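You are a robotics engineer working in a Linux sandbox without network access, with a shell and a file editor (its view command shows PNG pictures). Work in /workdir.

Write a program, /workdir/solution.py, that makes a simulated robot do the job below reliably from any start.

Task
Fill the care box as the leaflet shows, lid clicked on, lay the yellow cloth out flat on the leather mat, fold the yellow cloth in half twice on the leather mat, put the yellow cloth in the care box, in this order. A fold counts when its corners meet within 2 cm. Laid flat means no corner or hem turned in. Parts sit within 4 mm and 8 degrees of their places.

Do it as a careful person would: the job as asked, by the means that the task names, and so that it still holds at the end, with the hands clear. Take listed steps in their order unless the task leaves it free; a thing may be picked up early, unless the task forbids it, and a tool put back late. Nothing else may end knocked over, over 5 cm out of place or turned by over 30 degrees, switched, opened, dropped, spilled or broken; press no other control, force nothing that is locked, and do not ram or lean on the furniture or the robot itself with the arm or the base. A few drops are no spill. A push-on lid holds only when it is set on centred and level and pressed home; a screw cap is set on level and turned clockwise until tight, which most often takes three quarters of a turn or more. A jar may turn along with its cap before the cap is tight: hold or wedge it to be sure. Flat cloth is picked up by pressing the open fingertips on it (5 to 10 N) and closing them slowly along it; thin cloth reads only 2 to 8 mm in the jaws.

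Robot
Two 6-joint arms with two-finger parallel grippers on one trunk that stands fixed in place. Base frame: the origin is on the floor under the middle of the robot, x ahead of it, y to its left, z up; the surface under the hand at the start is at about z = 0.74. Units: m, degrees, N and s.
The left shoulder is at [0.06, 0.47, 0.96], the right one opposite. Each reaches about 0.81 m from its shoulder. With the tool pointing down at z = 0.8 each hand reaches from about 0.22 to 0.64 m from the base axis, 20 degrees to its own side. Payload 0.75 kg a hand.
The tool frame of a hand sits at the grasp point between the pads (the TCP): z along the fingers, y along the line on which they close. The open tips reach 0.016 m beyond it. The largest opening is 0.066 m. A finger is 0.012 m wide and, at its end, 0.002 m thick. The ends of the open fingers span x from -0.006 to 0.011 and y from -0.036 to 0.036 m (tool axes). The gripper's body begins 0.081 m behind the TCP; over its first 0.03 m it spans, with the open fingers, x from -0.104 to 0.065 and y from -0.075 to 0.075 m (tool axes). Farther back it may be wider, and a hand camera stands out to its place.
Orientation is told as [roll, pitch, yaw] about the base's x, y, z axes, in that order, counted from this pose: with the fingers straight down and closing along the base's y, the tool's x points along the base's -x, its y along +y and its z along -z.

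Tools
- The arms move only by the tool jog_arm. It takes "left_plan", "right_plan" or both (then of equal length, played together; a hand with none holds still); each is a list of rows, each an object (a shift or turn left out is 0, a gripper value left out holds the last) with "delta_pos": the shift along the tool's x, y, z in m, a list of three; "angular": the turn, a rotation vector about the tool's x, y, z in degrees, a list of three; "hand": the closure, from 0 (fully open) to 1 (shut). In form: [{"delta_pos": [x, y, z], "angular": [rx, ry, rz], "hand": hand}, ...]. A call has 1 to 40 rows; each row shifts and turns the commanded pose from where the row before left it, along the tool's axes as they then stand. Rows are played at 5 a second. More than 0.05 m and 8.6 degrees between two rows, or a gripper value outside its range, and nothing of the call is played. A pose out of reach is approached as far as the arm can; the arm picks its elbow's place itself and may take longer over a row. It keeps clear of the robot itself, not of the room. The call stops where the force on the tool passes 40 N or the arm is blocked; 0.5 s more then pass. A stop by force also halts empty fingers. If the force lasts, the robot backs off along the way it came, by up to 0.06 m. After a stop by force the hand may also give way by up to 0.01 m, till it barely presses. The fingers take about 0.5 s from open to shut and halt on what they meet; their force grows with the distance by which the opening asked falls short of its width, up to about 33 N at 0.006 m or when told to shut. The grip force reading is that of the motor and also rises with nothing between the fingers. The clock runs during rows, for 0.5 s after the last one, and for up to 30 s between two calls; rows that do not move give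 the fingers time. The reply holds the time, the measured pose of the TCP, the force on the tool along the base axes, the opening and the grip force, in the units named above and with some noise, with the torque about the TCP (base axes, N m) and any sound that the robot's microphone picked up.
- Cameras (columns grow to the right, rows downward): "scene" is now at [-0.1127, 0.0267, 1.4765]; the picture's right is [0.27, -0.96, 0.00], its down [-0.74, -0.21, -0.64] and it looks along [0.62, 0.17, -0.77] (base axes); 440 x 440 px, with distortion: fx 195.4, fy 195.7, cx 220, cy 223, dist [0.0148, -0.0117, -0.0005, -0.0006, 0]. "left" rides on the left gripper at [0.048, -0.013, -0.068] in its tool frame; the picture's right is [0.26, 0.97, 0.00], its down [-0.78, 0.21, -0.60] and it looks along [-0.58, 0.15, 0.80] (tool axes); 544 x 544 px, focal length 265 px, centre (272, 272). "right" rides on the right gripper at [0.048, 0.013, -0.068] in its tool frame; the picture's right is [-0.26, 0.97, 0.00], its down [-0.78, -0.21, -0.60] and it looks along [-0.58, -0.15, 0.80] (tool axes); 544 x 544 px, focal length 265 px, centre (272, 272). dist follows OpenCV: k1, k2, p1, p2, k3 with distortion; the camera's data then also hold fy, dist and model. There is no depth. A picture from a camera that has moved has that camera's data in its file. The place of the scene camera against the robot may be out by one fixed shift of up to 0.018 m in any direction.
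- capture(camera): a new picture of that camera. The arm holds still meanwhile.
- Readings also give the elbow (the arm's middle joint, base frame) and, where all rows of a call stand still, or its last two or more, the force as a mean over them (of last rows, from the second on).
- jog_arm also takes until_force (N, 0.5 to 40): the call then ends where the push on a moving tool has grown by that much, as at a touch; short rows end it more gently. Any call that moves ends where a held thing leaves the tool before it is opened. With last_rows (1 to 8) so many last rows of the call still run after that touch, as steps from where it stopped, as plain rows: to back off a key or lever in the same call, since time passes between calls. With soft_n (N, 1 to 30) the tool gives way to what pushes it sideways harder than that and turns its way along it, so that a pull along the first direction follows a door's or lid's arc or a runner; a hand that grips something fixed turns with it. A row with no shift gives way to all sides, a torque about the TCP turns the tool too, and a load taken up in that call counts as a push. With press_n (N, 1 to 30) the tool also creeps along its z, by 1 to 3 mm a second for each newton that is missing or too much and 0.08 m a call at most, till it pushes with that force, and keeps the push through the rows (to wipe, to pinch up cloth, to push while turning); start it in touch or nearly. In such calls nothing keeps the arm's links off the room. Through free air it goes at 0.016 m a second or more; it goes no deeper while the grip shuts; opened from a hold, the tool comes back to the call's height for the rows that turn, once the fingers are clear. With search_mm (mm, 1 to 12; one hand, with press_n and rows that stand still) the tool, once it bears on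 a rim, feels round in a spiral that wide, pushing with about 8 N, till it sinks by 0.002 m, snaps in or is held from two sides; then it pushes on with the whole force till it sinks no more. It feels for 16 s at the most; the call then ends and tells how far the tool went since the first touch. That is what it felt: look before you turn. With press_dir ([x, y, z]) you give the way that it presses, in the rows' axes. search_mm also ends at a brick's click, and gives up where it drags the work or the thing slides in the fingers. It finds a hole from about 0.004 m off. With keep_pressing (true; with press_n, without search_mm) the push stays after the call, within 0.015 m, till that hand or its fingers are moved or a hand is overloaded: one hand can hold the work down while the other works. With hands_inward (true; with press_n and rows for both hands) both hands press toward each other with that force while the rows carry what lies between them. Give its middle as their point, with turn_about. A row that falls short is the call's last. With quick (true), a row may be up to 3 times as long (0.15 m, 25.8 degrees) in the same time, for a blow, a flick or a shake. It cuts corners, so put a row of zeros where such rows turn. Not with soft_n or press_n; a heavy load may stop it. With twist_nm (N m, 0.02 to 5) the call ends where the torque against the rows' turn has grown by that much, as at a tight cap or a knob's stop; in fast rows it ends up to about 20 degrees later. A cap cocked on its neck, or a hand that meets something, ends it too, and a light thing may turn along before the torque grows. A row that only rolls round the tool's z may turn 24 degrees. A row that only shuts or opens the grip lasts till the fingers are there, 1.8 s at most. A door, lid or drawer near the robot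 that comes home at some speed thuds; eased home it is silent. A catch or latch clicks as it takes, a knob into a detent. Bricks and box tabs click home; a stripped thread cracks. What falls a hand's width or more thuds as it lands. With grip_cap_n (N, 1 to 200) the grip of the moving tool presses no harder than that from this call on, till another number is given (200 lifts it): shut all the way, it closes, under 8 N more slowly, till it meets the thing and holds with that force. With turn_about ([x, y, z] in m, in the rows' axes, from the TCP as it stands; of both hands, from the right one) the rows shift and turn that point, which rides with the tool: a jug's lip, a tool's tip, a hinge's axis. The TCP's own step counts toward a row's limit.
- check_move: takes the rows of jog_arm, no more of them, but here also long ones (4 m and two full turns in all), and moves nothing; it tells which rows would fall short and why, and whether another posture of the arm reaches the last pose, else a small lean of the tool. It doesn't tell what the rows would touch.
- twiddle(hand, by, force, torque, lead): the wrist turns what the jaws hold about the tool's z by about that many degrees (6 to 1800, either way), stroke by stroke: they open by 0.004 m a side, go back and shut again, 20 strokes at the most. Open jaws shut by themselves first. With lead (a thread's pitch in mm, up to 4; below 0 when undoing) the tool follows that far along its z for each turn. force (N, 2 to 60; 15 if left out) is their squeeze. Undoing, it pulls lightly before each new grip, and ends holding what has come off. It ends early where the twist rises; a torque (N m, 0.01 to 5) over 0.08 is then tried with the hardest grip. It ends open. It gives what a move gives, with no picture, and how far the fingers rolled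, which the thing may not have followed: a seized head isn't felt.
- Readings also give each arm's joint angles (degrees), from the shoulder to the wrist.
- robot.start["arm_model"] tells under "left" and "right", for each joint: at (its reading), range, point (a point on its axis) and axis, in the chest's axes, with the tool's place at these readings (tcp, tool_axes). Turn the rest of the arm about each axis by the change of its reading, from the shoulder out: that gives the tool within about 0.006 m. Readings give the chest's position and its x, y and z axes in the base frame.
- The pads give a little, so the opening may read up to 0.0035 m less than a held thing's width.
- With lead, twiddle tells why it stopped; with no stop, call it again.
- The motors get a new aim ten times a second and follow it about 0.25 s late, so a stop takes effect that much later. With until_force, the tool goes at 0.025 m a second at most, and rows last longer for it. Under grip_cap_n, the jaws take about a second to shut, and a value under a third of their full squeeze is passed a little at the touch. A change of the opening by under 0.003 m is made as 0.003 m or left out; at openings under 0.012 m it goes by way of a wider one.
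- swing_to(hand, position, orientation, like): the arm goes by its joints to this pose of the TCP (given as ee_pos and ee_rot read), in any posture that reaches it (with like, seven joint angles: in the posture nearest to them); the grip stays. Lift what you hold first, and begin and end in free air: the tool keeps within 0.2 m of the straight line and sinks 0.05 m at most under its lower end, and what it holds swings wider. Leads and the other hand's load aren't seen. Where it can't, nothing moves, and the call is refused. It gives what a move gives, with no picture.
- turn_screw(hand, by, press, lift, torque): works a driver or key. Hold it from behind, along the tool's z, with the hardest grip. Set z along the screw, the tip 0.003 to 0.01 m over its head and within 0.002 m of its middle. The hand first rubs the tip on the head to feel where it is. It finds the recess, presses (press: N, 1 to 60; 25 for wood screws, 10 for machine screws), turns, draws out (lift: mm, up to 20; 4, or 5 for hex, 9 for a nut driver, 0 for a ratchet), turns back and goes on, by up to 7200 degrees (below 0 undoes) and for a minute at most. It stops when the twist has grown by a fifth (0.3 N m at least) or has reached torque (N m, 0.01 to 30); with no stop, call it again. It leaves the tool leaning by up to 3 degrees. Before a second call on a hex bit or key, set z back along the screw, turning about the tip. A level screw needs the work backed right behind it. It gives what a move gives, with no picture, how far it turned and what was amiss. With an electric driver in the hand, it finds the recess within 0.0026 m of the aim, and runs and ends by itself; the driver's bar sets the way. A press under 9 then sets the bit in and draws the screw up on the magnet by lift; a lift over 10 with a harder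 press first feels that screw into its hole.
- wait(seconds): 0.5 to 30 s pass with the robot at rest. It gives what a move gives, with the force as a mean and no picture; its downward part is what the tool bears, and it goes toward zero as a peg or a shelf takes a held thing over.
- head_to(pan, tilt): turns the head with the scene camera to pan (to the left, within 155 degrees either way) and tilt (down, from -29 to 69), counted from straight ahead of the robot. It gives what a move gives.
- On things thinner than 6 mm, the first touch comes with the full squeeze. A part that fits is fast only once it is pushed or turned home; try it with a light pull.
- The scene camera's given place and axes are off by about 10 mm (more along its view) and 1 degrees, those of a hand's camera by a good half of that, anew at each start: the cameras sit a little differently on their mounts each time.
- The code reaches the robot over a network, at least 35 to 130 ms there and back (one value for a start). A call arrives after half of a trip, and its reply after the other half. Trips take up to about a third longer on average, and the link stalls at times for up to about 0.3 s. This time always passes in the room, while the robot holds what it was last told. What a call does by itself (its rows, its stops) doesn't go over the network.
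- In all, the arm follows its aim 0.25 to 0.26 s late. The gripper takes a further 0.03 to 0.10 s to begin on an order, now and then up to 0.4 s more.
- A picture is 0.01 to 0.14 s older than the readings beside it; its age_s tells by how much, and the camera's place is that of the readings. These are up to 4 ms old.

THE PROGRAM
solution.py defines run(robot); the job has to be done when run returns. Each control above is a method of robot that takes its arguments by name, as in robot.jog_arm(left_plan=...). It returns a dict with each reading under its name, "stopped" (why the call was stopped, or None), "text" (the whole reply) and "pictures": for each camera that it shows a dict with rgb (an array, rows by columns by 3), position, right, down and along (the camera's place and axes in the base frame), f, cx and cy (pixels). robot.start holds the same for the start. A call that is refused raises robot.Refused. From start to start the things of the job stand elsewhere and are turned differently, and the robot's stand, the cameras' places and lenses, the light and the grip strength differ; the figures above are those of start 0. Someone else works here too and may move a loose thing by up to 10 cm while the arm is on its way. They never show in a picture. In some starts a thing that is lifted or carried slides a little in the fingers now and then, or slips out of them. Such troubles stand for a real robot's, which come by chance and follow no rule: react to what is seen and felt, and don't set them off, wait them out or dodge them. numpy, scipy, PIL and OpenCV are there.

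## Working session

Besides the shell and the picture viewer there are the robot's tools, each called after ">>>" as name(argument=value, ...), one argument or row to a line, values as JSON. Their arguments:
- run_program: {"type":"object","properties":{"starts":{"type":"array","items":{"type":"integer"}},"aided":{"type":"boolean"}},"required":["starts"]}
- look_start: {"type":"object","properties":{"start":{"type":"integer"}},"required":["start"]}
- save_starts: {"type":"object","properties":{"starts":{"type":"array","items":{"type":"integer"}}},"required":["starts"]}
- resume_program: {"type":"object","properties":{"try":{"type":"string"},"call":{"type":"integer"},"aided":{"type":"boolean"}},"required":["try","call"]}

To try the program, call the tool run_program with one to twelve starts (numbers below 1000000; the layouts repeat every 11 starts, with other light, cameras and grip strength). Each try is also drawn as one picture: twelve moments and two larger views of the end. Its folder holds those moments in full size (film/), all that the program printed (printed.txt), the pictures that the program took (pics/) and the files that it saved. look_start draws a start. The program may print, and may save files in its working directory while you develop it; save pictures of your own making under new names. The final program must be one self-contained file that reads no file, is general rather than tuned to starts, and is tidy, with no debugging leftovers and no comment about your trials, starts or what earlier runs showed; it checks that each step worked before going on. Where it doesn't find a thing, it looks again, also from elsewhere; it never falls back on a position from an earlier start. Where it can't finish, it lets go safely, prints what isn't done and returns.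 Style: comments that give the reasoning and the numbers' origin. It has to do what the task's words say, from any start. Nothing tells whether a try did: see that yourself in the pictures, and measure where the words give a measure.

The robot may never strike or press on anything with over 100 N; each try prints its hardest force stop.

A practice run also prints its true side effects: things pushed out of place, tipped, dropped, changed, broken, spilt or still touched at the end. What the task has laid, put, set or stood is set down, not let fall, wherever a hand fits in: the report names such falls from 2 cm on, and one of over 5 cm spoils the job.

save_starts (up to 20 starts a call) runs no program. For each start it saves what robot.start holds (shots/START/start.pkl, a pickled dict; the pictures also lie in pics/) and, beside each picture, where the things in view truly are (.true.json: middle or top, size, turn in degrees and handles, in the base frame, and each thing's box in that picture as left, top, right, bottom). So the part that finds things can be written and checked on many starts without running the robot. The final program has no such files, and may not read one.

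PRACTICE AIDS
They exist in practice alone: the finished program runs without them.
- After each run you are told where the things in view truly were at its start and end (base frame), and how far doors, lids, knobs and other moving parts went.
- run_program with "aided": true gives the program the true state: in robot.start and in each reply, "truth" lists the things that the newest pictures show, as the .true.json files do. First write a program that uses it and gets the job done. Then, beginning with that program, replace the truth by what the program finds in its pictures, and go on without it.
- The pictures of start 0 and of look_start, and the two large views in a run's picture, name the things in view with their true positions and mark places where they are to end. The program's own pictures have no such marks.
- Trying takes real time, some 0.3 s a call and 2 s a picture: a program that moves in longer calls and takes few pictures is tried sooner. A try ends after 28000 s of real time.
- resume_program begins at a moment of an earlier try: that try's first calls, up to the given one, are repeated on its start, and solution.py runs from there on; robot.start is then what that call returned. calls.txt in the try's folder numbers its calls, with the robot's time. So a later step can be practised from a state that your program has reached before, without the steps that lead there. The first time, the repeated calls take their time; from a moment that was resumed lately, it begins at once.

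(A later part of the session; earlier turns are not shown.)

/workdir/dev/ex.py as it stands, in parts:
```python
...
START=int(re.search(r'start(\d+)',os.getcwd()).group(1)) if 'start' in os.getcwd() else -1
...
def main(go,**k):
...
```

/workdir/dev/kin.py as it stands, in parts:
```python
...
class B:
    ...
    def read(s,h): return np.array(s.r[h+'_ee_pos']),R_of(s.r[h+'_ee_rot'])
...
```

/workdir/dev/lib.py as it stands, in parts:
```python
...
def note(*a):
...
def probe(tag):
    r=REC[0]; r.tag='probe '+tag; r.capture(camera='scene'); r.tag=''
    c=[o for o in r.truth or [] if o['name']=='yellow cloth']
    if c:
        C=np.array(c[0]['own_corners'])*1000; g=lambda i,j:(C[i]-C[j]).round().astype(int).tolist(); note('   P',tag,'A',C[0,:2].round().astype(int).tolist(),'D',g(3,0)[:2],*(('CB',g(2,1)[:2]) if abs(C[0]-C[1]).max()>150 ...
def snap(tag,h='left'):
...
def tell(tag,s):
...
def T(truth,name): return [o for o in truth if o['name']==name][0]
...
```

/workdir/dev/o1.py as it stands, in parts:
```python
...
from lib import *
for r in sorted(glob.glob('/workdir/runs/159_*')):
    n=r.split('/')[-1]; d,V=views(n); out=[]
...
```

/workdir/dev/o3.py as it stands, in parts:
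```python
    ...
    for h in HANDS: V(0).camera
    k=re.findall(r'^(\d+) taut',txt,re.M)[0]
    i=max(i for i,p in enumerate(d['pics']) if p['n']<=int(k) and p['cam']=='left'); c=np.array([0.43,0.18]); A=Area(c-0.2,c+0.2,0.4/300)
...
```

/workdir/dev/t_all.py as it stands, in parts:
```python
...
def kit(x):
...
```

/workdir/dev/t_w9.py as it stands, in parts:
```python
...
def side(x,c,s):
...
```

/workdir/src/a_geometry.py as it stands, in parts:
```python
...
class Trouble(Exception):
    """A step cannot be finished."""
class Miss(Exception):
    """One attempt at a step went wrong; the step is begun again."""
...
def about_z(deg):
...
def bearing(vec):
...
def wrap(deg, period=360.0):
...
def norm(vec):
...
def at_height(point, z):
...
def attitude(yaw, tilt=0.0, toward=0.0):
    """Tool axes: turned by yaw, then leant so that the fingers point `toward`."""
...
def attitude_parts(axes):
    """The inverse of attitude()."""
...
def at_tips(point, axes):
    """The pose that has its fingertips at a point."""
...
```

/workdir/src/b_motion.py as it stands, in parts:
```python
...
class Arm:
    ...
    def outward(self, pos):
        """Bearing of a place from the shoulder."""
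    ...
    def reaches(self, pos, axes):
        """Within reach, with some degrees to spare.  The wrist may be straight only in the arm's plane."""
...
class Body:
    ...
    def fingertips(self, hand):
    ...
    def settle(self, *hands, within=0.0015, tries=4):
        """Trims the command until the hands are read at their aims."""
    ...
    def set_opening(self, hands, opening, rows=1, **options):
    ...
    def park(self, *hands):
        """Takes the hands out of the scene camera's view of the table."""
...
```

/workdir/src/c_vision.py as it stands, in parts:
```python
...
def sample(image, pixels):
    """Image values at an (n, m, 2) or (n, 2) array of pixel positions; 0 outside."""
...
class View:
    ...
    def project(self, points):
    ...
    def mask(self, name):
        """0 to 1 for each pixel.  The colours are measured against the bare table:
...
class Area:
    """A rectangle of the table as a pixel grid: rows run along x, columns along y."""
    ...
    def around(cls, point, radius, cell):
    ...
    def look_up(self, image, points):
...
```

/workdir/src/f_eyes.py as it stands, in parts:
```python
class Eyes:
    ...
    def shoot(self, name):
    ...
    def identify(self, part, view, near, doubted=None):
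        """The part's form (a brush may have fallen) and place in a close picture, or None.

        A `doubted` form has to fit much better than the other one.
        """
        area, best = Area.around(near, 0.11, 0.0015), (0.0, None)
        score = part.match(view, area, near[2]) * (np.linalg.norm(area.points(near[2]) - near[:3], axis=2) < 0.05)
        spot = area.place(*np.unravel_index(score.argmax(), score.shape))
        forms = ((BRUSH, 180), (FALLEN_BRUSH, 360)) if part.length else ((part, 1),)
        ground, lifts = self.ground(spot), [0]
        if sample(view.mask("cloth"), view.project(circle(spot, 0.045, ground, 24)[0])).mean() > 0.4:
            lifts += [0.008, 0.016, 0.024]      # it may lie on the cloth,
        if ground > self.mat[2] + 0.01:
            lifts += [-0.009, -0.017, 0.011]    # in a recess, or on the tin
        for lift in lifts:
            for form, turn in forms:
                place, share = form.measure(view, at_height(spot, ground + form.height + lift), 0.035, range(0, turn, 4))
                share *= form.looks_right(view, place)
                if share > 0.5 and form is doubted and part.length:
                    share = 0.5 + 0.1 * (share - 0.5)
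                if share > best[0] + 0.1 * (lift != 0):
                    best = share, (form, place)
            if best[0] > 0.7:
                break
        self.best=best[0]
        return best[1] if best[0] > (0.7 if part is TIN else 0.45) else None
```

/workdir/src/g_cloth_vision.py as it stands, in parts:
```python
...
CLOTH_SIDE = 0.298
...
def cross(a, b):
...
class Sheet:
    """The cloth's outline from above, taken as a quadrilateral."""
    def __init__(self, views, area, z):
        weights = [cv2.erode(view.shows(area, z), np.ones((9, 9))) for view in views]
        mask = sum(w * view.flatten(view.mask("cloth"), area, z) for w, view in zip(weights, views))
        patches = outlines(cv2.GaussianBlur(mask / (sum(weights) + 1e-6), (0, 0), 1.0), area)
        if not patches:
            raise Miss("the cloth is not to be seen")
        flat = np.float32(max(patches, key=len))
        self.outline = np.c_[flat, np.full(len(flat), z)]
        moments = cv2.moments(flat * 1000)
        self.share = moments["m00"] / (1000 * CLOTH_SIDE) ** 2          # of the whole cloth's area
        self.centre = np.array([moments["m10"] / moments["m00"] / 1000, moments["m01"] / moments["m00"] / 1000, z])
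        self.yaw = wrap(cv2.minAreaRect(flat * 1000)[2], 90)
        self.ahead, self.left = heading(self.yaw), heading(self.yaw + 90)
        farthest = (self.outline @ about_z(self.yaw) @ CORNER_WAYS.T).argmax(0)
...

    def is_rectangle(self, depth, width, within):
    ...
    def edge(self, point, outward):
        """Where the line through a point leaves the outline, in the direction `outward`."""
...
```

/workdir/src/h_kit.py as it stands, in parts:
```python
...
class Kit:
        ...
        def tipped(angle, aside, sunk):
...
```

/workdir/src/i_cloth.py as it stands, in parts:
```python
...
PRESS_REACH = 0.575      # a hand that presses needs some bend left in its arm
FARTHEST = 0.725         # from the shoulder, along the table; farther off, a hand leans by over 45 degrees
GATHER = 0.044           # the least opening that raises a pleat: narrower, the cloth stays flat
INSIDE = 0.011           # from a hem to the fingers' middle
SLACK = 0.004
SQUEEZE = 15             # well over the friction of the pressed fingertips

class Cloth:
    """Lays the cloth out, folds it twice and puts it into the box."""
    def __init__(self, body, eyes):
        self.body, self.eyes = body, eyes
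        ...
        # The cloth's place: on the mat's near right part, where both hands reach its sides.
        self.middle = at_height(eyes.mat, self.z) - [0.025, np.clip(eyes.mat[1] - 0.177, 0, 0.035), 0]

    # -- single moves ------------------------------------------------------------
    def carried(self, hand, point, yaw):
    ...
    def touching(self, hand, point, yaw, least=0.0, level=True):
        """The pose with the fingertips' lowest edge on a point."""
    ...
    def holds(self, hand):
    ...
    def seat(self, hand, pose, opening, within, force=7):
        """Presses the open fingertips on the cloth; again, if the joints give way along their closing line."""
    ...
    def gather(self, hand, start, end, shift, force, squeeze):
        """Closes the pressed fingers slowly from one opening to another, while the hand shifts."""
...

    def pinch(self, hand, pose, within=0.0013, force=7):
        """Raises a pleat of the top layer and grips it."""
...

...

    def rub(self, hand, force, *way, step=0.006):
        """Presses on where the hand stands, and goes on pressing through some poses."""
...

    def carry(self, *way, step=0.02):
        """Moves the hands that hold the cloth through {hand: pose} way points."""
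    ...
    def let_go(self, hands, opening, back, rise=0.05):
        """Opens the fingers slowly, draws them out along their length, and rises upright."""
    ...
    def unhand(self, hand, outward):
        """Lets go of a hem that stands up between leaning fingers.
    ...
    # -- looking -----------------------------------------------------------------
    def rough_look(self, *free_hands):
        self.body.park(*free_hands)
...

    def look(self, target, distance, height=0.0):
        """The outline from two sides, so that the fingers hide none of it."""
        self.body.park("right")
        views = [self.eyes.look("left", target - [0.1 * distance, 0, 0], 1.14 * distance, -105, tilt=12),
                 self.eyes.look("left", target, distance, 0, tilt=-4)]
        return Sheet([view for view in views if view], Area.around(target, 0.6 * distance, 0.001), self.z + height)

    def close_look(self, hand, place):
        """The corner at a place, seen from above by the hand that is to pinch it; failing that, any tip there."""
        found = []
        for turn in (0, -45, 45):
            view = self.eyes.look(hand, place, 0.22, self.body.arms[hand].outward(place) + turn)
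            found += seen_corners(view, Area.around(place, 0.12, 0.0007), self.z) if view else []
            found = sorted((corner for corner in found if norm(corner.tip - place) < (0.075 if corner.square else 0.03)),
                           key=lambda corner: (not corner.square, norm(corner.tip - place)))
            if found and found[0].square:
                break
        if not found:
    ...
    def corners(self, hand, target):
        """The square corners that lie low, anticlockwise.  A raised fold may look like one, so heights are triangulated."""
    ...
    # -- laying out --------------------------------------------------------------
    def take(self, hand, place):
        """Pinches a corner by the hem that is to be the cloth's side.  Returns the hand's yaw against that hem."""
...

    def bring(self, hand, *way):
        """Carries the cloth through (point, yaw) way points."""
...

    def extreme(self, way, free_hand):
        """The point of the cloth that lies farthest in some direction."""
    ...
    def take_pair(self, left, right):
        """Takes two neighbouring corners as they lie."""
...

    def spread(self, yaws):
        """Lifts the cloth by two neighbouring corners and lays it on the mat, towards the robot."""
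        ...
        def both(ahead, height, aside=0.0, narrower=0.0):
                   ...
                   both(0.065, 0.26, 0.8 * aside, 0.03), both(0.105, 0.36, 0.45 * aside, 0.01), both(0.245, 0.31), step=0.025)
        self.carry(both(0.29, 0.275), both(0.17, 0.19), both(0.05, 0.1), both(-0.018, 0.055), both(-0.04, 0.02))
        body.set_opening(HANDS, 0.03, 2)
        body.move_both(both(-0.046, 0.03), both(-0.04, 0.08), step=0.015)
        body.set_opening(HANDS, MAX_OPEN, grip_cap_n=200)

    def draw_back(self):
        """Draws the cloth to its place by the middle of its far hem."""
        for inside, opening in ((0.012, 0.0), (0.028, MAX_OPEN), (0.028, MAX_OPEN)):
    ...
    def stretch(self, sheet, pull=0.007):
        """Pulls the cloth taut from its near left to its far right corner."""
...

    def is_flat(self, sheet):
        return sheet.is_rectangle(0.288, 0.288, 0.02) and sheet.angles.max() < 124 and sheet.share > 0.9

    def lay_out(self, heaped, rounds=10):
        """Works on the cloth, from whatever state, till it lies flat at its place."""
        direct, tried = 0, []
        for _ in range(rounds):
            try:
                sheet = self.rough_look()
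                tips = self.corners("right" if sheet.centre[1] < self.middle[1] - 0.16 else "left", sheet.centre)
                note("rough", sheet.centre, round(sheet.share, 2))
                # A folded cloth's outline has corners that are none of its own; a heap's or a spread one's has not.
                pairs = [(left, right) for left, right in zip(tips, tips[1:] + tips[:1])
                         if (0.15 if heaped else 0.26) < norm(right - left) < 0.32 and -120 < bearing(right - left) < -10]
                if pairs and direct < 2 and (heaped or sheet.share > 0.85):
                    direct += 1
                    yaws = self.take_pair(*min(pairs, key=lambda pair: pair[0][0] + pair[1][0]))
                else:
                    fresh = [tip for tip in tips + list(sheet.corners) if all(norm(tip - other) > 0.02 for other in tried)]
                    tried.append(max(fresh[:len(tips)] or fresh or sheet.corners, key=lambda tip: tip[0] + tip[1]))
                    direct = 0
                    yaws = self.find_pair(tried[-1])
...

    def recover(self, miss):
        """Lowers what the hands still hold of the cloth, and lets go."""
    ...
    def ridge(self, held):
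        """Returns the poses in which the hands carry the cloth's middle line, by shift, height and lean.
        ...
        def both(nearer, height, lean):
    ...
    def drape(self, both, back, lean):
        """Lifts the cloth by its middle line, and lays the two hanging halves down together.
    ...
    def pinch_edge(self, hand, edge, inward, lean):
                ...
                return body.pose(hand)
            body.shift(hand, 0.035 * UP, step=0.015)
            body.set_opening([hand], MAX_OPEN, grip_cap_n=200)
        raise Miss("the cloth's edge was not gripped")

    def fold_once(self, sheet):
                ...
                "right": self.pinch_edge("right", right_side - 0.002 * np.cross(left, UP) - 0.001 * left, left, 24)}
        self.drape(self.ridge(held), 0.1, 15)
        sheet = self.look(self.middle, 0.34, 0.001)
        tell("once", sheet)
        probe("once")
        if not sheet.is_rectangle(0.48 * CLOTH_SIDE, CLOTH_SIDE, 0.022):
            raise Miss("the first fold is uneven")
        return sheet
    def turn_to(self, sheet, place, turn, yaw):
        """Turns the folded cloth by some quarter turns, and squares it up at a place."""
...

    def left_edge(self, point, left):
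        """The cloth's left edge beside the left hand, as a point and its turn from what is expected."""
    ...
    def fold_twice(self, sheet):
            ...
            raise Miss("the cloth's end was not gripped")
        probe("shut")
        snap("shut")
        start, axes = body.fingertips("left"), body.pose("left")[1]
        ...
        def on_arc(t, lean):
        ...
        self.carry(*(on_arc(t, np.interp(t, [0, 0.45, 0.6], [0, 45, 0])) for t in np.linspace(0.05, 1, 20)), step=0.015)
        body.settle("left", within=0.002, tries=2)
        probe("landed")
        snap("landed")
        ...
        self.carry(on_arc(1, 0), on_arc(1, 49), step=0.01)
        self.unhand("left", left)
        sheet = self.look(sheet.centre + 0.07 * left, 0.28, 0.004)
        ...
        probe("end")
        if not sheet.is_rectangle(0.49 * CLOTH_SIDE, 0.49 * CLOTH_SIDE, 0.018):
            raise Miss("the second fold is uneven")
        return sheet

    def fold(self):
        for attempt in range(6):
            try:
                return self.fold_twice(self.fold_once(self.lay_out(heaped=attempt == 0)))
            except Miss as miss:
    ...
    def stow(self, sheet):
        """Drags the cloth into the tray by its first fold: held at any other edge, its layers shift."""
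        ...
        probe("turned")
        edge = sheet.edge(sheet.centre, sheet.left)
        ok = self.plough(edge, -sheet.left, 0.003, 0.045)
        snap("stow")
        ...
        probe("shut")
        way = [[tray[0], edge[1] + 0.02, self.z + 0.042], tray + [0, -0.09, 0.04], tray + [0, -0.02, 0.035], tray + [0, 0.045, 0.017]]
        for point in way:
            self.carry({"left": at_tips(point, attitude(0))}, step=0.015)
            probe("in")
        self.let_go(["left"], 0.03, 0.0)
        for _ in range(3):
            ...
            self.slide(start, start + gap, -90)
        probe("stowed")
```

View /workdir/dev/m.png

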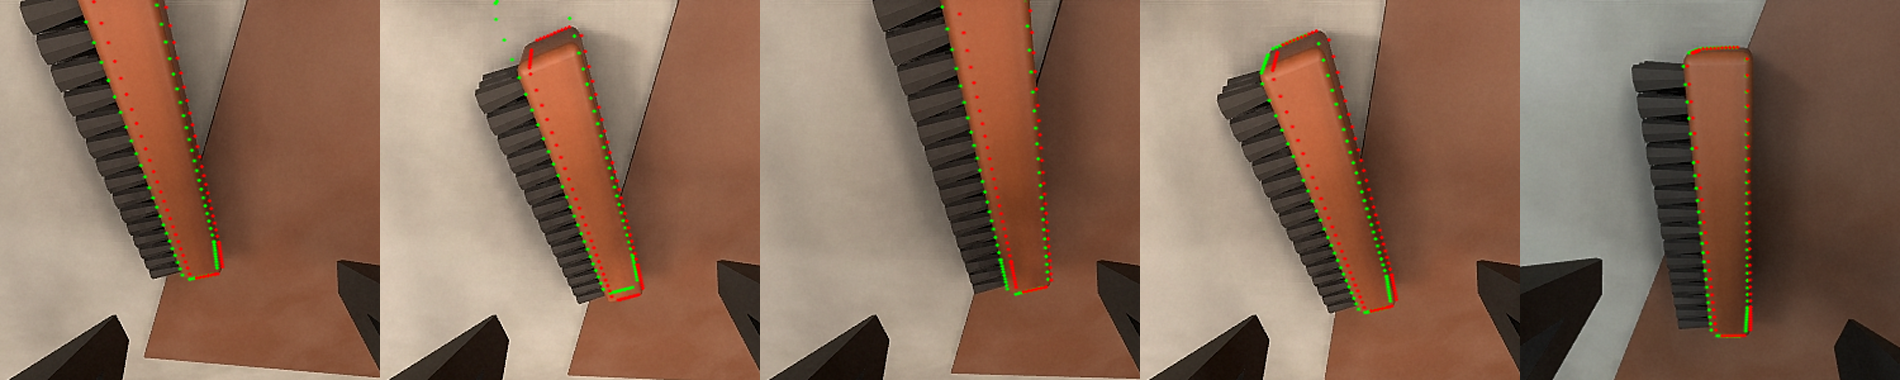

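```bash
cd /workdir; python3 - <<'E'
p='src/f_eyes.py'; s=open(p).read()
s=s.replace('''        forms = ((BRUSH, 180), (FALLEN_BRUSH, 360)) if part.length else ((part, 1),)''','''        half_turn = np.arange(0, 180, 4)        # only its bristles tell which way round a fallen brush lies
        forms = ((BRUSH, half_turn), (FALLEN_BRUSH, half_turn), (FALLEN_BRUSH, half_turn + 180)) if part.length else ((part, [0]),)''')
s=s.replace("for form, turn in forms:","for form, yaws in forms:").replace("0.035, range(0, turn, 4))","0.035, yaws)")
s=s.replace('''                if share > 0.5 and form is doubted and part.length:
                    share = 0.5 + 0.1 * (share - 0.5)
''','''                if share > 0.46 and form is doubted and part.length:
                    share = 0.46 + 0.1 * (share - 0.46)
''')
open(p,'w').write(s)
E
python3 dev/o4.py 2>&1 | tail -11; sed -n 75,130p src/f_eyes.py | cut -c1-170
```

```text
267 [('fallen', [5.0, 0.0]), np.float64(0.63), ('fallen', [5.0, 0.0]), np.float64(0.63)]
270 [('up', [-1.0, 12.0]), np.float64(0.49), ('up', [-1.0, 12.0]), np.float64(0.46)]
296 [('fallen', [13.0, 2.0]), np.float64(0.48), ('fallen', [13.0, 2.0]), np.float64(0.48)]
299 [('fallen', [-2.0, -3.0]), np.float64(0.54), ('fallen', [-2.0, -3.0]), np.float64(0.54)]
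302 [('fallen', [7.0, 1.0]), np.float64(0.57), ('fallen', [7.0, 1.0]), np.float64(0.57)]
322 [('fallen', [7.0, 1.0]), np.float64(0.62), ('fallen', [7.0, 1.0]), np.float64(0.62)]
325 [('up', [-1.0, 13.0]), np.float64(0.58), ('fallen', [8.0, 1.0]), np.float64(0.48)]
353 [('fallen', [7.0, 1.0]), np.float64(0.66), ('fallen', [7.0, 1.0]), np.float64(0.66)]
379 [('up', [0.0, 14.0]), np.float64(0.62), ('fallen', [7.0, 2.0]), np.float64(0.61)]
383 [('fallen', [8.0, 2.0]), np.float64(0.55), ('fallen', [8.0, 2.0]), np.float64(0.55)]
412 [('up', [-1.0, 14.0]), np.float64(0.68), ('fallen', [6.0, 2.0]), np.float64(0.63)]
        """The box in a hand's picture, within some millimetres of `box`, or None if too little of it agrees."""
        box = prior = np.array([*box[:2], self.mat[2] + BOX_HEIGHT - 0.0015, box[3], 0, 0])
        for reach in (12, 6, 3):
            edges = box_edges(view, box, reach)
            box = solve(box, prior, 3 * np.array([0.004, 0.004, 0.001, 1, 0.2, 0.2]),
                        [(range(6), lambda values: edges.misses(view, values))], 0.2 * reach)
        fits = abs(edges.misses(view, box)) < 1.2
        return box if fits.sum() > least and fits.mean() > 0.6 else None

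    def find_box(self):
        """Finds the box in the scene picture and measures it with the left hand's camera."""
        for turn in (0, -60, 60):
            box = rough_box(self.overview())
            if box is not None:
                view = self.look("left", box[:3], 0.3, self.body.arms["left"].outward(box) + turn)
                box = self.fit_box(view, BOX.align(view, box, 0.016, 3)[1], least=60) if view else None
            if box is not None:
                self.box = box
                return box
        raise Trouble("the box was not found")

    def ground(self, point):
        """The height of what a thing stands on at this place."""
        def within(thing, middle, size):
            return (abs(((np.array(point[:2]) - thing[:2]) @ about_z(thing[3])[:2, :2]) - middle) < size / 2).all()
        if within(self.box, 0, BOX_SIZE):
            return self.box[2] - (BOX_HEIGHT - BOX_FLOOR) * within(self.box, TRAY, TRAY_SIZE)
        return self.mat[2] - MAT_THICK * (not within(self.mat, 0, MAT_SIZE))

    def wide_views(self):
        views = []
        for hand, target, yaws in (("right", [0.55, -0.12], (0, 70)), ("left", [0.55, 0.12], (-20,)),
                                   ("left", [0.45, 0.45], (0,))):
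            views += [self.look(hand, at_height(target, TABLE_Z), 0.33, yaw) for yaw in yaws]
            self.body.park()
        return [view for view in views if view]

    def candidates(self, part, views, count=3):
        """The likeliest places of a part, on the table or on the box, best first."""
        area, found = Area((0.26, -0.42), (0.74, 0.68), 0.0015), []
        for z in (self.mat[2] + part.height, self.box[2] + part.height):
            weights = [cv2.erode(view.shows(area, z), np.ones((31, 31))) for view in views]
            score = sum(w * part.match(view, area, z) for w, view in zip(weights, views)) / (sum(weights) + 0.3)
            for cell in np.argwhere((score == ndimage.maximum_filter(score, 41)) & (score > 0.1)):
                place = area.place(*cell)
                if abs(self.ground(place) + part.height - z) < 0.01:
                    found.append((score[tuple(cell)], np.array([*place, self.ground(place) + part.height, 0, 0, 0])))
        places = [place for _, place in sorted(found, key=lambda f: -f[0])[:count]]
        if part.length:                         # the way it points, from the spread of its colour
            for place in places:
                near = Area.around(place, 0.08, 0.002)
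                mask = sum(view.flatten(view.mask("brush"), near, place[2] - 0.008) for view in views)
                spread = np.cov(near.points(0)[..., :2].reshape(-1, 2).T, aweights=mask.ravel() ** 2 + 1e-9)
                place[3] = bearing(np.linalg.eigh(spread)[1][:, 1])
        return places
```

```bash
cd /workdir; grep -h '^[0-9]* twice\|^[0-9]* stowed' runs/159_*/notes.txt runs/155_*/notes.txt | sed 's/, /,/g; s/^[0-9]* //; s/\[[0-9]*,[0-9]*\] -*[0-9]* TRUE//' | awk '{n=$NF; sub(/.*,/,"",n); sub(/]/,"",n); $NF=""; print n, $0}' | sort -n | cut -c1-90
```

```text
5 stowed 0.242 [142,142,144,150] [200,209] [96,92,107,98] 0.25 z759 
5 stowed 0.250 [142,142,149,150] [206,206] [99,100,95,104] 0.26 z766 
6 stowed 0.245 [144,142,146,147] [201,209] [101,94,99,100] 0.26 z761 
6 stowed 0.248 [142,141,146,149] [203,206] [100,99,99,103] 0.26 z770 
7 stowed 0.247 [143,144,145,148] [201,209] [95,97,100,101] 0.26 z761 
8 twice 0.243 [145,138,152,140] [207,199] [103,90,102,107] 0.25 z760 
9 twice 0.241 [147,139,153,138] [210,198] [101,91,97,101] 0.25 z757 
10 stowed 0.249 [139,145,151,149] [202,210] [99,95,107,103] 0.25 z763 
11 stowed 0.237 [146,140,139,151] [203,204] [93,92,107,98] 0.25 z775 
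11 twice 0.236 [149,136,148,139] [208,197] [99,88,97,100] 0.25 z758 
11 twice 0.242 [147,137,148,142] [206,200] [102,96,104,98] 0.26 z761 
11 twice 0.246 [148,147,145,142] [210,202] [103,91,103,105] 0.25 z765 
12 twice 0.242 [149,141,142,145] [207,201] [100,90,101,96] 0.26 z758 
13 twice 0.244 [146,137,156,140] [209,200] [102,91,93,107] 0.26 z759 
14 stowed 0.245 [150,131,150,151] [202,208] [95,104,86,104] 0.25 z776 
14 stowed 0.251 [143,148,142,149] [202,210] [99,103,112,100] 0.26 z765 
14 twice 0.243 [147,138,150,141] [208,199] [103,100,100,101] 0.26 z763 
14 twice 0.251 [149,137,155,134] [201,206] [103,98,107,116] 0.26 z761 
15 twice 0.243 [152,147,141,130] [201,202] [100,93,100,101] 0.25 z768 
16 twice 0.257 [151,145,155,137] [205,211] [105,92,101,107] 0.27 z762 
18 twice 0.256 [151,146,146,143] [203,211] [96,95,124,103] 0.26 z757 
21 stowed 0.253 [137,150,133,151] [201,203] [95,114,109,112] 0.26 z765 
21 twice 0.242 [147,144,139,140] [208,195] [107,93,110,96] 0.25 z760 
22 twice 0.268 [152,153,141,158] [215,212] [97,90,95,96] 0.29 z758 
23 twice 0.258 [149,163,142,129] [205,206] [104,103,107,99] 0.27 z768 
25 stowed 0.258 [133,158,137,150] [205,205] [95,132,100,106] 0.27 z762 
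25 twice 0.249 [146,130,161,138] [206,202] [111,91,122,102] 0.27 z757 
26 twice 0.255 [155,141,151,141] [217,199] [95,120,96,96] 0.26 z759 
27 stowed 0.246 [145,139,145,150] [200,210] [95,110,92,98] 0.26 z764 
31 twice 0.262 [152,130,163,143] [204,213] [96,95,133,101] 0.27 z763 
35 twice 0.267 [152,130,168,141] [204,215] [101,97,109,98] 0.28 z760 
47 stowed 0.264 [144,161,133,153] [208,210] [100,98,105,113] 0.27 z765 
47 twice 0.255 [157,141,142,142] [204,207] [98,113,109,92] 0.27 z773 
48 twice 0.260 [156,140,147,143] [204,211] [104,94,109,102] 0.27 z763 
71 twice 0.276 [165,149,143,153] [217,214] [99,94,98,121] 0.29 z767 
```

```bash
cd /workdir; python3 - <<'E'
p='src/g_cloth_vision.py'; s=open(p).read()
s=s.replace('''        moments = cv2.moments(flat * 1000)
''','''        self.hidden = (area.look_up(cv2.erode(sum(weights), np.ones((7, 7))), flat) < 0.5).any()
        moments = cv2.moments(flat * 1000)
''')
open(p,'w').write(s)

p='src/i_cloth.py'; s=open(p).read()
def sub(a,b,new):
    global s
    i=s.index(a); j=s.index(b,i); s=s[:i]+new+s[j:]
def rep(a,b):
    global s
    assert a in s,a; s=s.replace(a,b)
rep('''SLACK = 0.004
''','''SLACK = 0.004            # left in the hem between the hands, so that it is not torn out of them
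''')
rep('''np.clip(eyes.mat[1] - 0.177, 0, 0.035), 0]
''','''np.clip(eyes.mat[1] - 0.177, 0, 0.035), 0]
        self.shape = "heap"
''')
sub('    def pinch(self','    def rub(','''    def tipped(self, pose, inward, slope):
        """The pose, rolled so that the outer one of the open fingers is the lower one."""
        return at_tips(pose[0] + pose[1] @ PAD, rot(slope * np.cross(inward, UP)) @ pose[1])

    def pinch(self, hand, pose, within=0.0013, force=7):
        """Raises a pleat of the top layer and grips it."""
        self.seat(hand, pose, GATHER, within, force)
        self.gather(hand, GATHER, 0.0, np.zeros(3), force, SQUEEZE)
        return self.holds(hand)

    def plough(self, edge, inward, step, opening):
        """Grips all layers at an edge; a pinch from above takes only the top one.

        One finger stands still on the cloth and pins its layers.  The other, lower by
        `step`, comes along the mat and ploughs the edge up against it.
        """
        pose = self.touching("left", at_height(edge, self.z + step / 2) + (opening / 2 - 0.005) * inward,
                             wrap(bearing(inward) + 90, 180))
        self.seat("left", self.tipped(pose, inward, step / opening), opening, 0.0013, 7)
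        self.gather("left", opening, 0.0, 0.6 * opening * inward, 7, 200)
        return self.holds("left")

    def give_up_grip(self, hand):
        self.body.shift(hand, 0.035 * UP, step=0.015)
        self.body.set_opening([hand], MAX_OPEN, grip_cap_n=200)

''')
sub('    def look(self','    def close_look','''    def look(self, target, distance, height=0.0):
        """The outline from two sides or more, so that the fingers hide none of it."""
        self.body.park("right")
        views, area = [], Area.around(target, 0.6 * distance, 0.001)
        for count, (nearer, farther, yaw, tilt) in enumerate(((0.1, 1.14, -95, 12), (0, 1, 0, -4), (0, 1.1, -45, 4))):
            view = self.eyes.look("left", target - [nearer * distance, 0, 0], farther * distance, yaw, tilt=tilt)
            views += [view] if view else []
            sheet = Sheet(views, area, self.z + height) if count and views else None
            if sheet and not sheet.hidden:
                break
            if count: note("   hidden")
        if not sheet:
            raise Miss("the cloth is not to be seen")
        return sheet

''')
sub('    def take(self','    def bring(','''    def take(self, hand, place, slope=0.0, margin=0.0):
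        """Pinches a corner by the hem that is to be the cloth's side.  Returns the hand's yaw against that hem.

        `slope` is the cloth's rise from the corner inwards, and `margin` how far its top layer may be set back.
        """
        arm = self.body.arms[hand]
        for attempt, (deeper, force) in enumerate(((0.0, 9), (0.0, 11), (0.006, 14))):
            corner = self.close_look(hand, place)
            hems = corner.hems[::-1] if hand == "left" else corner.hems
            if attempt and norm(corner.tip - place) > 0.008:    # it went along with the finger that bore the load
                slope += 0.02 * np.sign((place - corner.tip) @ hems[0])
            place = corner.tip
            note("   take", hand, (1000 * corner.tip[:2]).round().tolist(), corner.square, [round(bearing(h)) for h in hems])
            for along, across in (hems, hems[::-1]):            # by the other hem only if the arm has to
                point = place + (GATHER / 2 + 0.007 + deeper + margin) * along + (INSIDE + 0.003 + deeper) * across
                yaw = bearing(along) + 90 * arm.sign            # this way round, the camera ends on the outside
                pose = self.touching(hand, point, yaw + 180 * (abs(wrap(yaw - arm.outward(point))) > 140))
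                yaw, tilt, _ = attitude_parts(pose[1])
                if tilt < 45 and arm.reaches(*pose):
                    if self.pinch(hand, self.tipped(pose, along, slope), within=0.004, force=force):
                        return wrap(yaw - bearing(hems[0]))
                    self.give_up_grip(hand)
                    break
            else:
                break
        raise Miss("a corner of the cloth was not gripped")

''')
sub('    def extreme(','    def spread(','''    def take_pair(self, left, right, slope=0.0, margin=0.0):
        """Takes two neighbouring corners as they lie."""
        body = self.body
        body.park("right")
        yaws = {"left": self.take("left", left, slope, margin)}
        apart = at_height(left - right, 0)
        if norm(apart) < 0.25:                  # the slack of the hem lets it go out of the other hand's way
            tips, axes = body.fingertips("left"), body.aim["left"][1]
            self.carry({"left": at_tips(tips + 0.03 * UP, axes)},
                       {"left": at_tips(tips + [0.025, 0.26 - norm(apart), 0.05], axes)})
        return {"right": self.take("right", right, 0.0, margin), **yaws}

    def draw_out(self, tip):
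        """Trails the cloth onto the mat by one of its tips, which lays other corners open."""
        body = self.body
        hand = "left" if norm((tip - body.arms["left"].shoulder)[:2]) < LEFT_PINCH_REACH else "right"
        body.park()
        self.take(hand, tip)
        tips, yaw = body.fingertips(hand), attitude_parts(body.aim[hand][1])[0]
        if hand == "right":                     # just so far that the left hand reaches it
            way = [tips + 0.04 * UP, at_height([np.clip(tips[0], 0.32, 0.42), min(tips[1] + 0.1, 0.0)], self.z + 0.02)]
        else:
            way = [tips + 0.2 * UP] + [self.middle + shift for shift in ([0.03, -0.14, 0.42], [0.03, -0.2, 0.36], [-0.08, 0.13, 0.025])]
        self.bring(hand, *((point, yaw) for point in way))
        self.let_go([hand], 0.03, 0.0)
        self.shape = "heap"

    def get_pair(self):
        """Gets hold of two neighbouring corners, however the cloth lies."""
        sheet = self.rough_look()
        note("rough", sheet.centre, round(sheet.share, 2), self.shape)
        if self.shape == "strip" and 0.4 < sheet.share < 0.62:         # its open corners are turned to the robot
            self.shape = "sheet"
            sheet = self.turn_to(self.look(sheet.centre, 0.36, 0.001), self.middle, 180, 0)
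            return self.take_pair(sheet.corners[3], sheet.corners[0], margin=np.clip(2 * sheet.sides[::2].max() - 0.29, 0, 0.03))
        for _ in range(4):
            tips = self.corners("right" if sheet.centre[1] < self.middle[1] - 0.16 else "left", sheet.centre)
            # A folded cloth's outline has corners that are none of its own; a heap's or a spread one's has not.
            heaped = self.shape == "heap"
            pairs = [(left, right) for left, right in zip(tips, tips[1:] + tips[:1]) if (heaped or sheet.share > 0.8)
                     and (0.15 if heaped else 0.25) < norm(right - left) < 0.32 and -120 < bearing(right - left) < -10]
            pair = min(pairs, key=lambda pair: pair[0][0] + pair[1][0], default=None)
            if pair and norm((pair[0] - self.body.arms["left"].shoulder)[:2]) < LEFT_PINCH_REACH:
                return self.take_pair(*pair, slope=0.02 * heaped)
            self.draw_out(pair[0] if pair else max(tips or sheet.corners, key=lambda tip: tip[0] + tip[1]))
            sheet = self.rough_look()
        raise Miss("no pair of the cloth's corners was found")

''')
rep('''FARTHEST = 0.725 ''','''LEFT_PINCH_REACH = 0.7
FARTHEST = 0.725 ''')
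rep('''both(-0.018, 0.055), both(-0.04, 0.02))
''','''both(-0.018, 0.055), both(-0.04, 0.02))
        self.shape, lying = "sheet", self.rough_look("none").share
        note("   lying", round(lying, 2))
        if lying < 0.25:                        # bunched up under the hands, it would slide off the table
            self.carry(both(0.0, 0.08), both(0.12, 0.04))
            raise Miss("the cloth did not open")
''')
sub('    def rough_look','    def look(self','''    def rough_look(self, park=True):
        if park:
            self.body.park()
        return Sheet([self.eyes.shoot("scene")], Area((0.22, -0.45), (0.72, 0.68), 0.003), self.z + 0.005)

''')
rep('self.rough_look("none")','self.rough_look(park=False)')
sub('    def is_flat(','    def recover(','''    def is_flat(self, sheet):
        """Slight waves make the outline up to 0.015 smaller than the cloth; a turned-in corner takes 0.02 and more off a side."""
        return sheet.is_rectangle(0.288, 0.288, 0.014) and sheet.angles.max() < 120 and sheet.share > 0.93

    def lay_out(self):
        """Works on the cloth, from whatever state, till it lies flat at its place."""
        for _ in range(6):
            try:
                self.spread(self.get_pair())
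                sheet = self.draw_back()
                tell("flat", sheet)
                for _ in range(2 * (sheet.share > 0.85)):
                    sheet = self.stretch(sheet)
                    tell("taut", sheet)
                    if self.is_flat(sheet):
                        return sheet
            except Miss as miss:
                self.recover(miss)
        raise Trouble("the cloth does not lie flat")

''')
rep('''            body.shift(hand, 0.035 * UP, step=0.015)
            body.set_opening([hand], MAX_OPEN, grip_cap_n=200)
        raise Miss("the cloth's edge was not gripped")''','''            self.give_up_grip(hand)
        raise Miss("the cloth's edge was not gripped")''')
rep('''        self.drape(self.ridge(held), 0.1, 15)
''','''        self.drape(self.ridge(held), 0.1, 15)
        self.shape = "strip"
''')
rep('''        if not sheet.is_rectangle(0.48 * CLOTH_SIDE, CLOTH_SIDE, 0.022):
''','''        # Corners that miss each other by 0.02 make the strip 0.01 wider at that end.
        if not (sheet.is_rectangle(0.143, 0.291, 0.016) and sheet.sides[0] < 0.149 and sheet.sides[2] < 0.154 and sheet.share < 0.502):
''')
sub('    def left_edge(','        probe("shut")\n        snap("shut")','''    def moved_end(self, point, corner, left):
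        """How the strip's left end, beside the left hand, has moved: its shift to the left and ahead, and its turn.

        `point` was on the end's edge, and `corner` 0.006 inside it on the first fold.
        """
        view, across, ahead = self.eyes.shoot("left"), np.arange(-0.02, 0.03, 0.0005), np.cross(left, UP)

        def leaves_cloth(start, way):
            line = view.project(start + np.outer(across, way))
            cloth, mat = (sample(view.mask(name), line) > 0.5 for name in ("cloth", "reddish"))
            return across[np.flatnonzero(cloth[:-10] & ~cloth[1:-9] & mat[10:])[:1]]

        found = [(along, edge) for along in np.arange(-0.05, 0.025, 0.005) for edge in leaves_cloth(point + along * ahead, left)]
        if len(found) < 8:
            return 0.0, 0.0, 0.0
        slope, shift = np.polyfit(*np.transpose(found), 1)
        nearer = leaves_cloth(corner + (shift + slope * (corner - point) @ ahead) * left, -ahead)
        note("   EDGE", round(1000 * shift, 1), round(np.degrees(slope), 1), (1000 * nearer).round(1))
        # The edge slants to the left as the strip turns to the left, most often about the near end of the new fold.
        return shift, -nearer[0] if len(nearer) else -slope * CLOTH_SIDE / 2, np.degrees(slope)

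    def take_edge(self, sheet, where, step, opening):
        """Ploughs up the edge that `where` picks on a sheet, as (point, inward).  Returns the sheet as it lay."""
        for lower in (0.0, -0.001, 0.0015):
            if self.plough(*where(sheet), step + lower, opening):
                return sheet
            self.give_up_grip("left")
            sheet = self.look(sheet.centre, 0.34, sheet.centre[2] - self.z)
        raise Miss("the folded cloth was not gripped")

    def fold_twice(self, sheet):
        """Takes both layers at the right end and lays them on the left end."""
        sheet = self.take_edge(sheet, lambda now: (now.edge(now.corners[1] - 0.07 * now.ahead, -now.left), now.left), 0.0035, 0.05)
        body, left, ahead, self.shape = self.body, sheet.left, sheet.ahead, "packet"
''')
sub('        body.settle("left", within=0.002, tries=2)\n        probe("landed")','        self.unhand(','''        # The lower half may have been dragged along.  With the hand turned a little, its near corner is in the picture.
        pos, turned = on_arc(1, 0)["left"]
        self.carry({"left": (pos, about_z(12) @ turned)})
        body.settle("left", within=0.002, tries=2)
        probe("landed")
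        snap("landed")
        shift, along, turn = self.moved_end(end, sheet.edge(end - 0.006 * left, -ahead), left)
        goal = goal + shift * left + (along + np.radians(turn) * 0.042) * ahead
        left, ahead, axes = (about_z(turn) @ way for way in (left, ahead, axes))
        self.carry(on_arc(1, 0), on_arc(1, 49), step=0.01)
''')
rep('''        if not sheet.is_rectangle(0.49 * CLOTH_SIDE, 0.49 * CLOTH_SIDE, 0.018):
''','''        if not self.is_packet(sheet):
''')
rep('''    def fold(self):
        for attempt in range(6):
            try:
                return self.fold_twice(self.fold_once(self.lay_out(heaped=attempt == 0)))''','''    def is_packet(self, sheet):
        """Halves that lie 0.02 askew at their corners cover a twentieth more than a quarter of the cloth."""
        return sheet.is_rectangle(0.145, 0.145, 0.02) and 0.225 < sheet.share < 0.262

    def fold(self):
        for _ in range(4):
            try:
                return self.fold_twice(self.fold_once(self.lay_out()))''')
sub('        edge = sheet.edge(sheet.centre, sheet.left)\n        ok','        way = [[tray','''        sheet = self.take_edge(sheet, lambda now: (now.edge(now.centre, now.left), -now.left), 0.003, 0.045)
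        probe("shut")
''')
rep('[tray[0], edge[1] + 0.02, self.z + 0.042]','[tray[0], sheet.centre[1] + 0.09, self.z + 0.042]')
rep('''        for point in way:
            self.carry({"left": at_tips(point, attitude(0))}, step=0.015)
            probe("in")
''','''        self.carry(*({"left": at_tips(point, attitude(0))} for point in way), step=0.015)
''')
rep('''        probe("stowed")''','''        probe("stowed")
        if abs((sheet.outline - tray) @ about_z(self.eyes.box[3]))[:, :2].max() > TRAY_SIZE[0] / 2:
            raise Trouble("the cloth does not lie in the tray")''')
open(p,'w').write(s)
E
grep -n "def look_up" -A8 src/*.py; grep -n "def sample" -A8 src/*.py
cat > dev/t_w.py <<'E'
from t_all import *
def go(x):
    kit(x)
    c=Cloth(x.b,x.e)
    if START in (24,27,29,32):
        try: c.fold_once(c.lay_out())
        except Miss as m: note(m)
        note('FORCED RESET')
    c.stow(c.fold()); x.b.park(); note('ALL DONE')
E
cat > solution.py <<'E'
import sys; sys.path.insert(0,'/workdir/dev')
from t_w import *
run=main(go,survey=True)
E
cat > dev/o6.py <<'E'
import sys,re,os; sys.path.insert(0,'/workdir/dev')
from lib import *
import types
for r in sorted(glob.glob('/workdir/runs/159_*')):
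    n=r.split('/')[-1]; d,V=views(n); tags=[p['tag'] for p in d['pics']]
    if 'snap landed' not in tags: continue
    V(0).camera.fingers; i=tags.index('probe once'); vs=[V(i-2),V(i-1)]
    for v in vs: v.camera.fingers=d['cal']['fingers']['left']
    z=d['cal']['mat'][2]+0.001; s=Sheet(vs,Area.around([0.43,0.18+0.035*(n[-1]=='8')],0.2,0.001),z+0.001)
    end=s.edge(s.corners[2]-0.067*s.ahead,s.left); c=Cloth.__new__(Cloth); j=tags.index('snap landed')
    c.eyes=types.SimpleNamespace(shoot=lambda h:V(j)); m=c.moved_end(end,s.edge(end-0.006*s.left,-s.ahead),s.left)
    A0,A1=[np.array(T(d['pics'][k]['truth'],'yellow cloth')['own_corners'])[0] for k in (i,j)]
    txt=open(r+'/notes.txt').read(); k=int(re.findall(r'^(\d+) taut',txt,re.M)[0]); i=max(i for i,p in enumerate(d['pics']) if p['n']<=k and p['cam']=='left')
    s2=Sheet([V(i-1),V(i)],Area.around([0.43,0.18+0.035*(n[-1]=='8')],0.25,0.001),z)
    print(n,s.hidden,s2.hidden,np.round([1000*m[0],1000*m[1],m[2]],1),(1000*(A1-A0)[:2]).round())
E
cd dev; python3 o6.py; cut -c1-40 notes.txt | tail -11 | tr '\n' '|'; rm notes.txt
```

```text
src/c_vision.py:194:    def look_up(self, image, points):
src/c_vision.py-195-        return sample(image, ((np.asarray(points)[..., :2] - self.low) / self.cell)[..., ::-1])
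src/c_vision.py-196-
src/c_vision.py-197-    def best_match(self, image, template, radius, yaws):
src/c_vision.py-198-        """Score, place and yaw at which template(x, y) agrees best with the image."""
src/c_vision.py-199-        half = int(np.ceil(radius / self.cell))
src/c_vision.py-200-        x, y = (np.indices((2 * half + 1,) * 2) - half) * self.cell
src/c_vision.py-201-        best = (-np.inf, None, None)
src/c_vision.py-202-        for yaw in yaws:
src/c_vision.py:9:def sample(image, pixels):
src/c_vision.py-10-    """Image values at an (n, m, 2) or (n, 2) array of pixel positions; 0 outside."""
src/c_vision.py-11-    grid = np.clip(pixels, -9, 9999).astype(np.float32)
src/c_vision.py-12-    if grid.ndim == 2:
src/c_vision.py-13-        return cv2.remap(image, grid[None], None, cv2.INTER_LINEAR)[0]
src/c_vision.py-14-    return cv2.remap(image, grid, None, cv2.INTER_LINEAR)
src/c_vision.py-15-
src/c_vision.py-16-
src/c_vision.py-17-def picture_pose(picture):
159_start0 False False [16.1  1.2 -0.5] [ 0. 12.]
159_start10 False False [-2.3 -0.   0.8] [ 0. -5.]
159_start11 False True [  3.3 -10.3   4. ] [5. 2.]
159_start12 False False [ -1.6 -10.    3.8] [-9.  1.]
159_start16 False False [13.9 -4.9  1.9] [-1. 12.]
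159_start2 False False [15.4 -4.7  1.8] [-5. 13.]
159_start3 False False [ 9.7  2.4 -0.9] [13.  4.]
159_start5 False False [13.   5.1 -2. ] [3. 9.]
159_start6 False False [ 12.8 -11.4   4.4] [-8. 13.]
159_start8 False False [  3.7 -14.6   5.6] [-5.  6.]
159_start9 False False [ 6.7 -2.5  0.9] [6. 3.]
    EDGE 16.1 -0.5 []|    EDGE -2.3 0.8 [0.]|    EDGE 3.3 4.0 []|    EDGE -1.6 3.8 []|    EDGE 13.9 1.9 []|    EDGE 15.4 1.8 []|    EDGE 9.7 -0.9 []|    EDGE 13.0 -2.0 []|    EDGE 12.8 4.4 []|    EDGE 3.7 5.6 []|    EDGE 6.7 0.9 []|
```

```bash
cd /workdir; cat solution.py; cat dev/t_w.py; wc -l src/*.py; cat src/z_run.py
```

```text
import sys; sys.path.insert(0,'/workdir/dev')
from t_w import *
run=main(go,survey=True)
from t_all import *
def go(x):
    kit(x)
    c=Cloth(x.b,x.e)
    if START in (24,27,29,32):
        try: c.fold_once(c.lay_out())
        except Miss as m: note(m)
        note('FORCED RESET')
    c.stow(c.fold()); x.b.park(); note('ALL DONE')
   105 src/a_geometry.py
   304 src/b_motion.py
   257 src/c_vision.py
    85 src/d_things.py
   203 src/d_tparts.py
   107 src/e_survey.py
   157 src/f_eyes.py
   101 src/g_cloth_vision.py
   387 src/h_kit.py
   578 src/i_cloth.py
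    26 src/z_run.py
  2310 total
# ----------------------------------------------------------------------------
# The job
# ----------------------------------------------------------------------------
def run(robot):
    body = Body(robot)
    eyes = Eyes(body)
    steps_left = ["tin", "lid", "brush", "folding the cloth", "the cloth into the box"]
    cloth = None
    try:
        eyes.survey()
        kit = Kit(body, eyes)
        for part in (TIN, LID, BRUSH):
            kit.fill(part)
            steps_left.pop(0)
        cloth = Cloth(body, eyes)
        sheet = cloth.fold()
        steps_left.pop(0)
        cloth.stow(sheet)
        print("The job is done.")
    except (Trouble, Miss, robot.Refused) as trouble:
        print(f"Stopped: {trouble}.  Not done: {', '.join(steps_left)}.")
        if cloth:
            cloth.recover(trouble)
        else:
            body.back_off(*HANDS)
    body.park()
```

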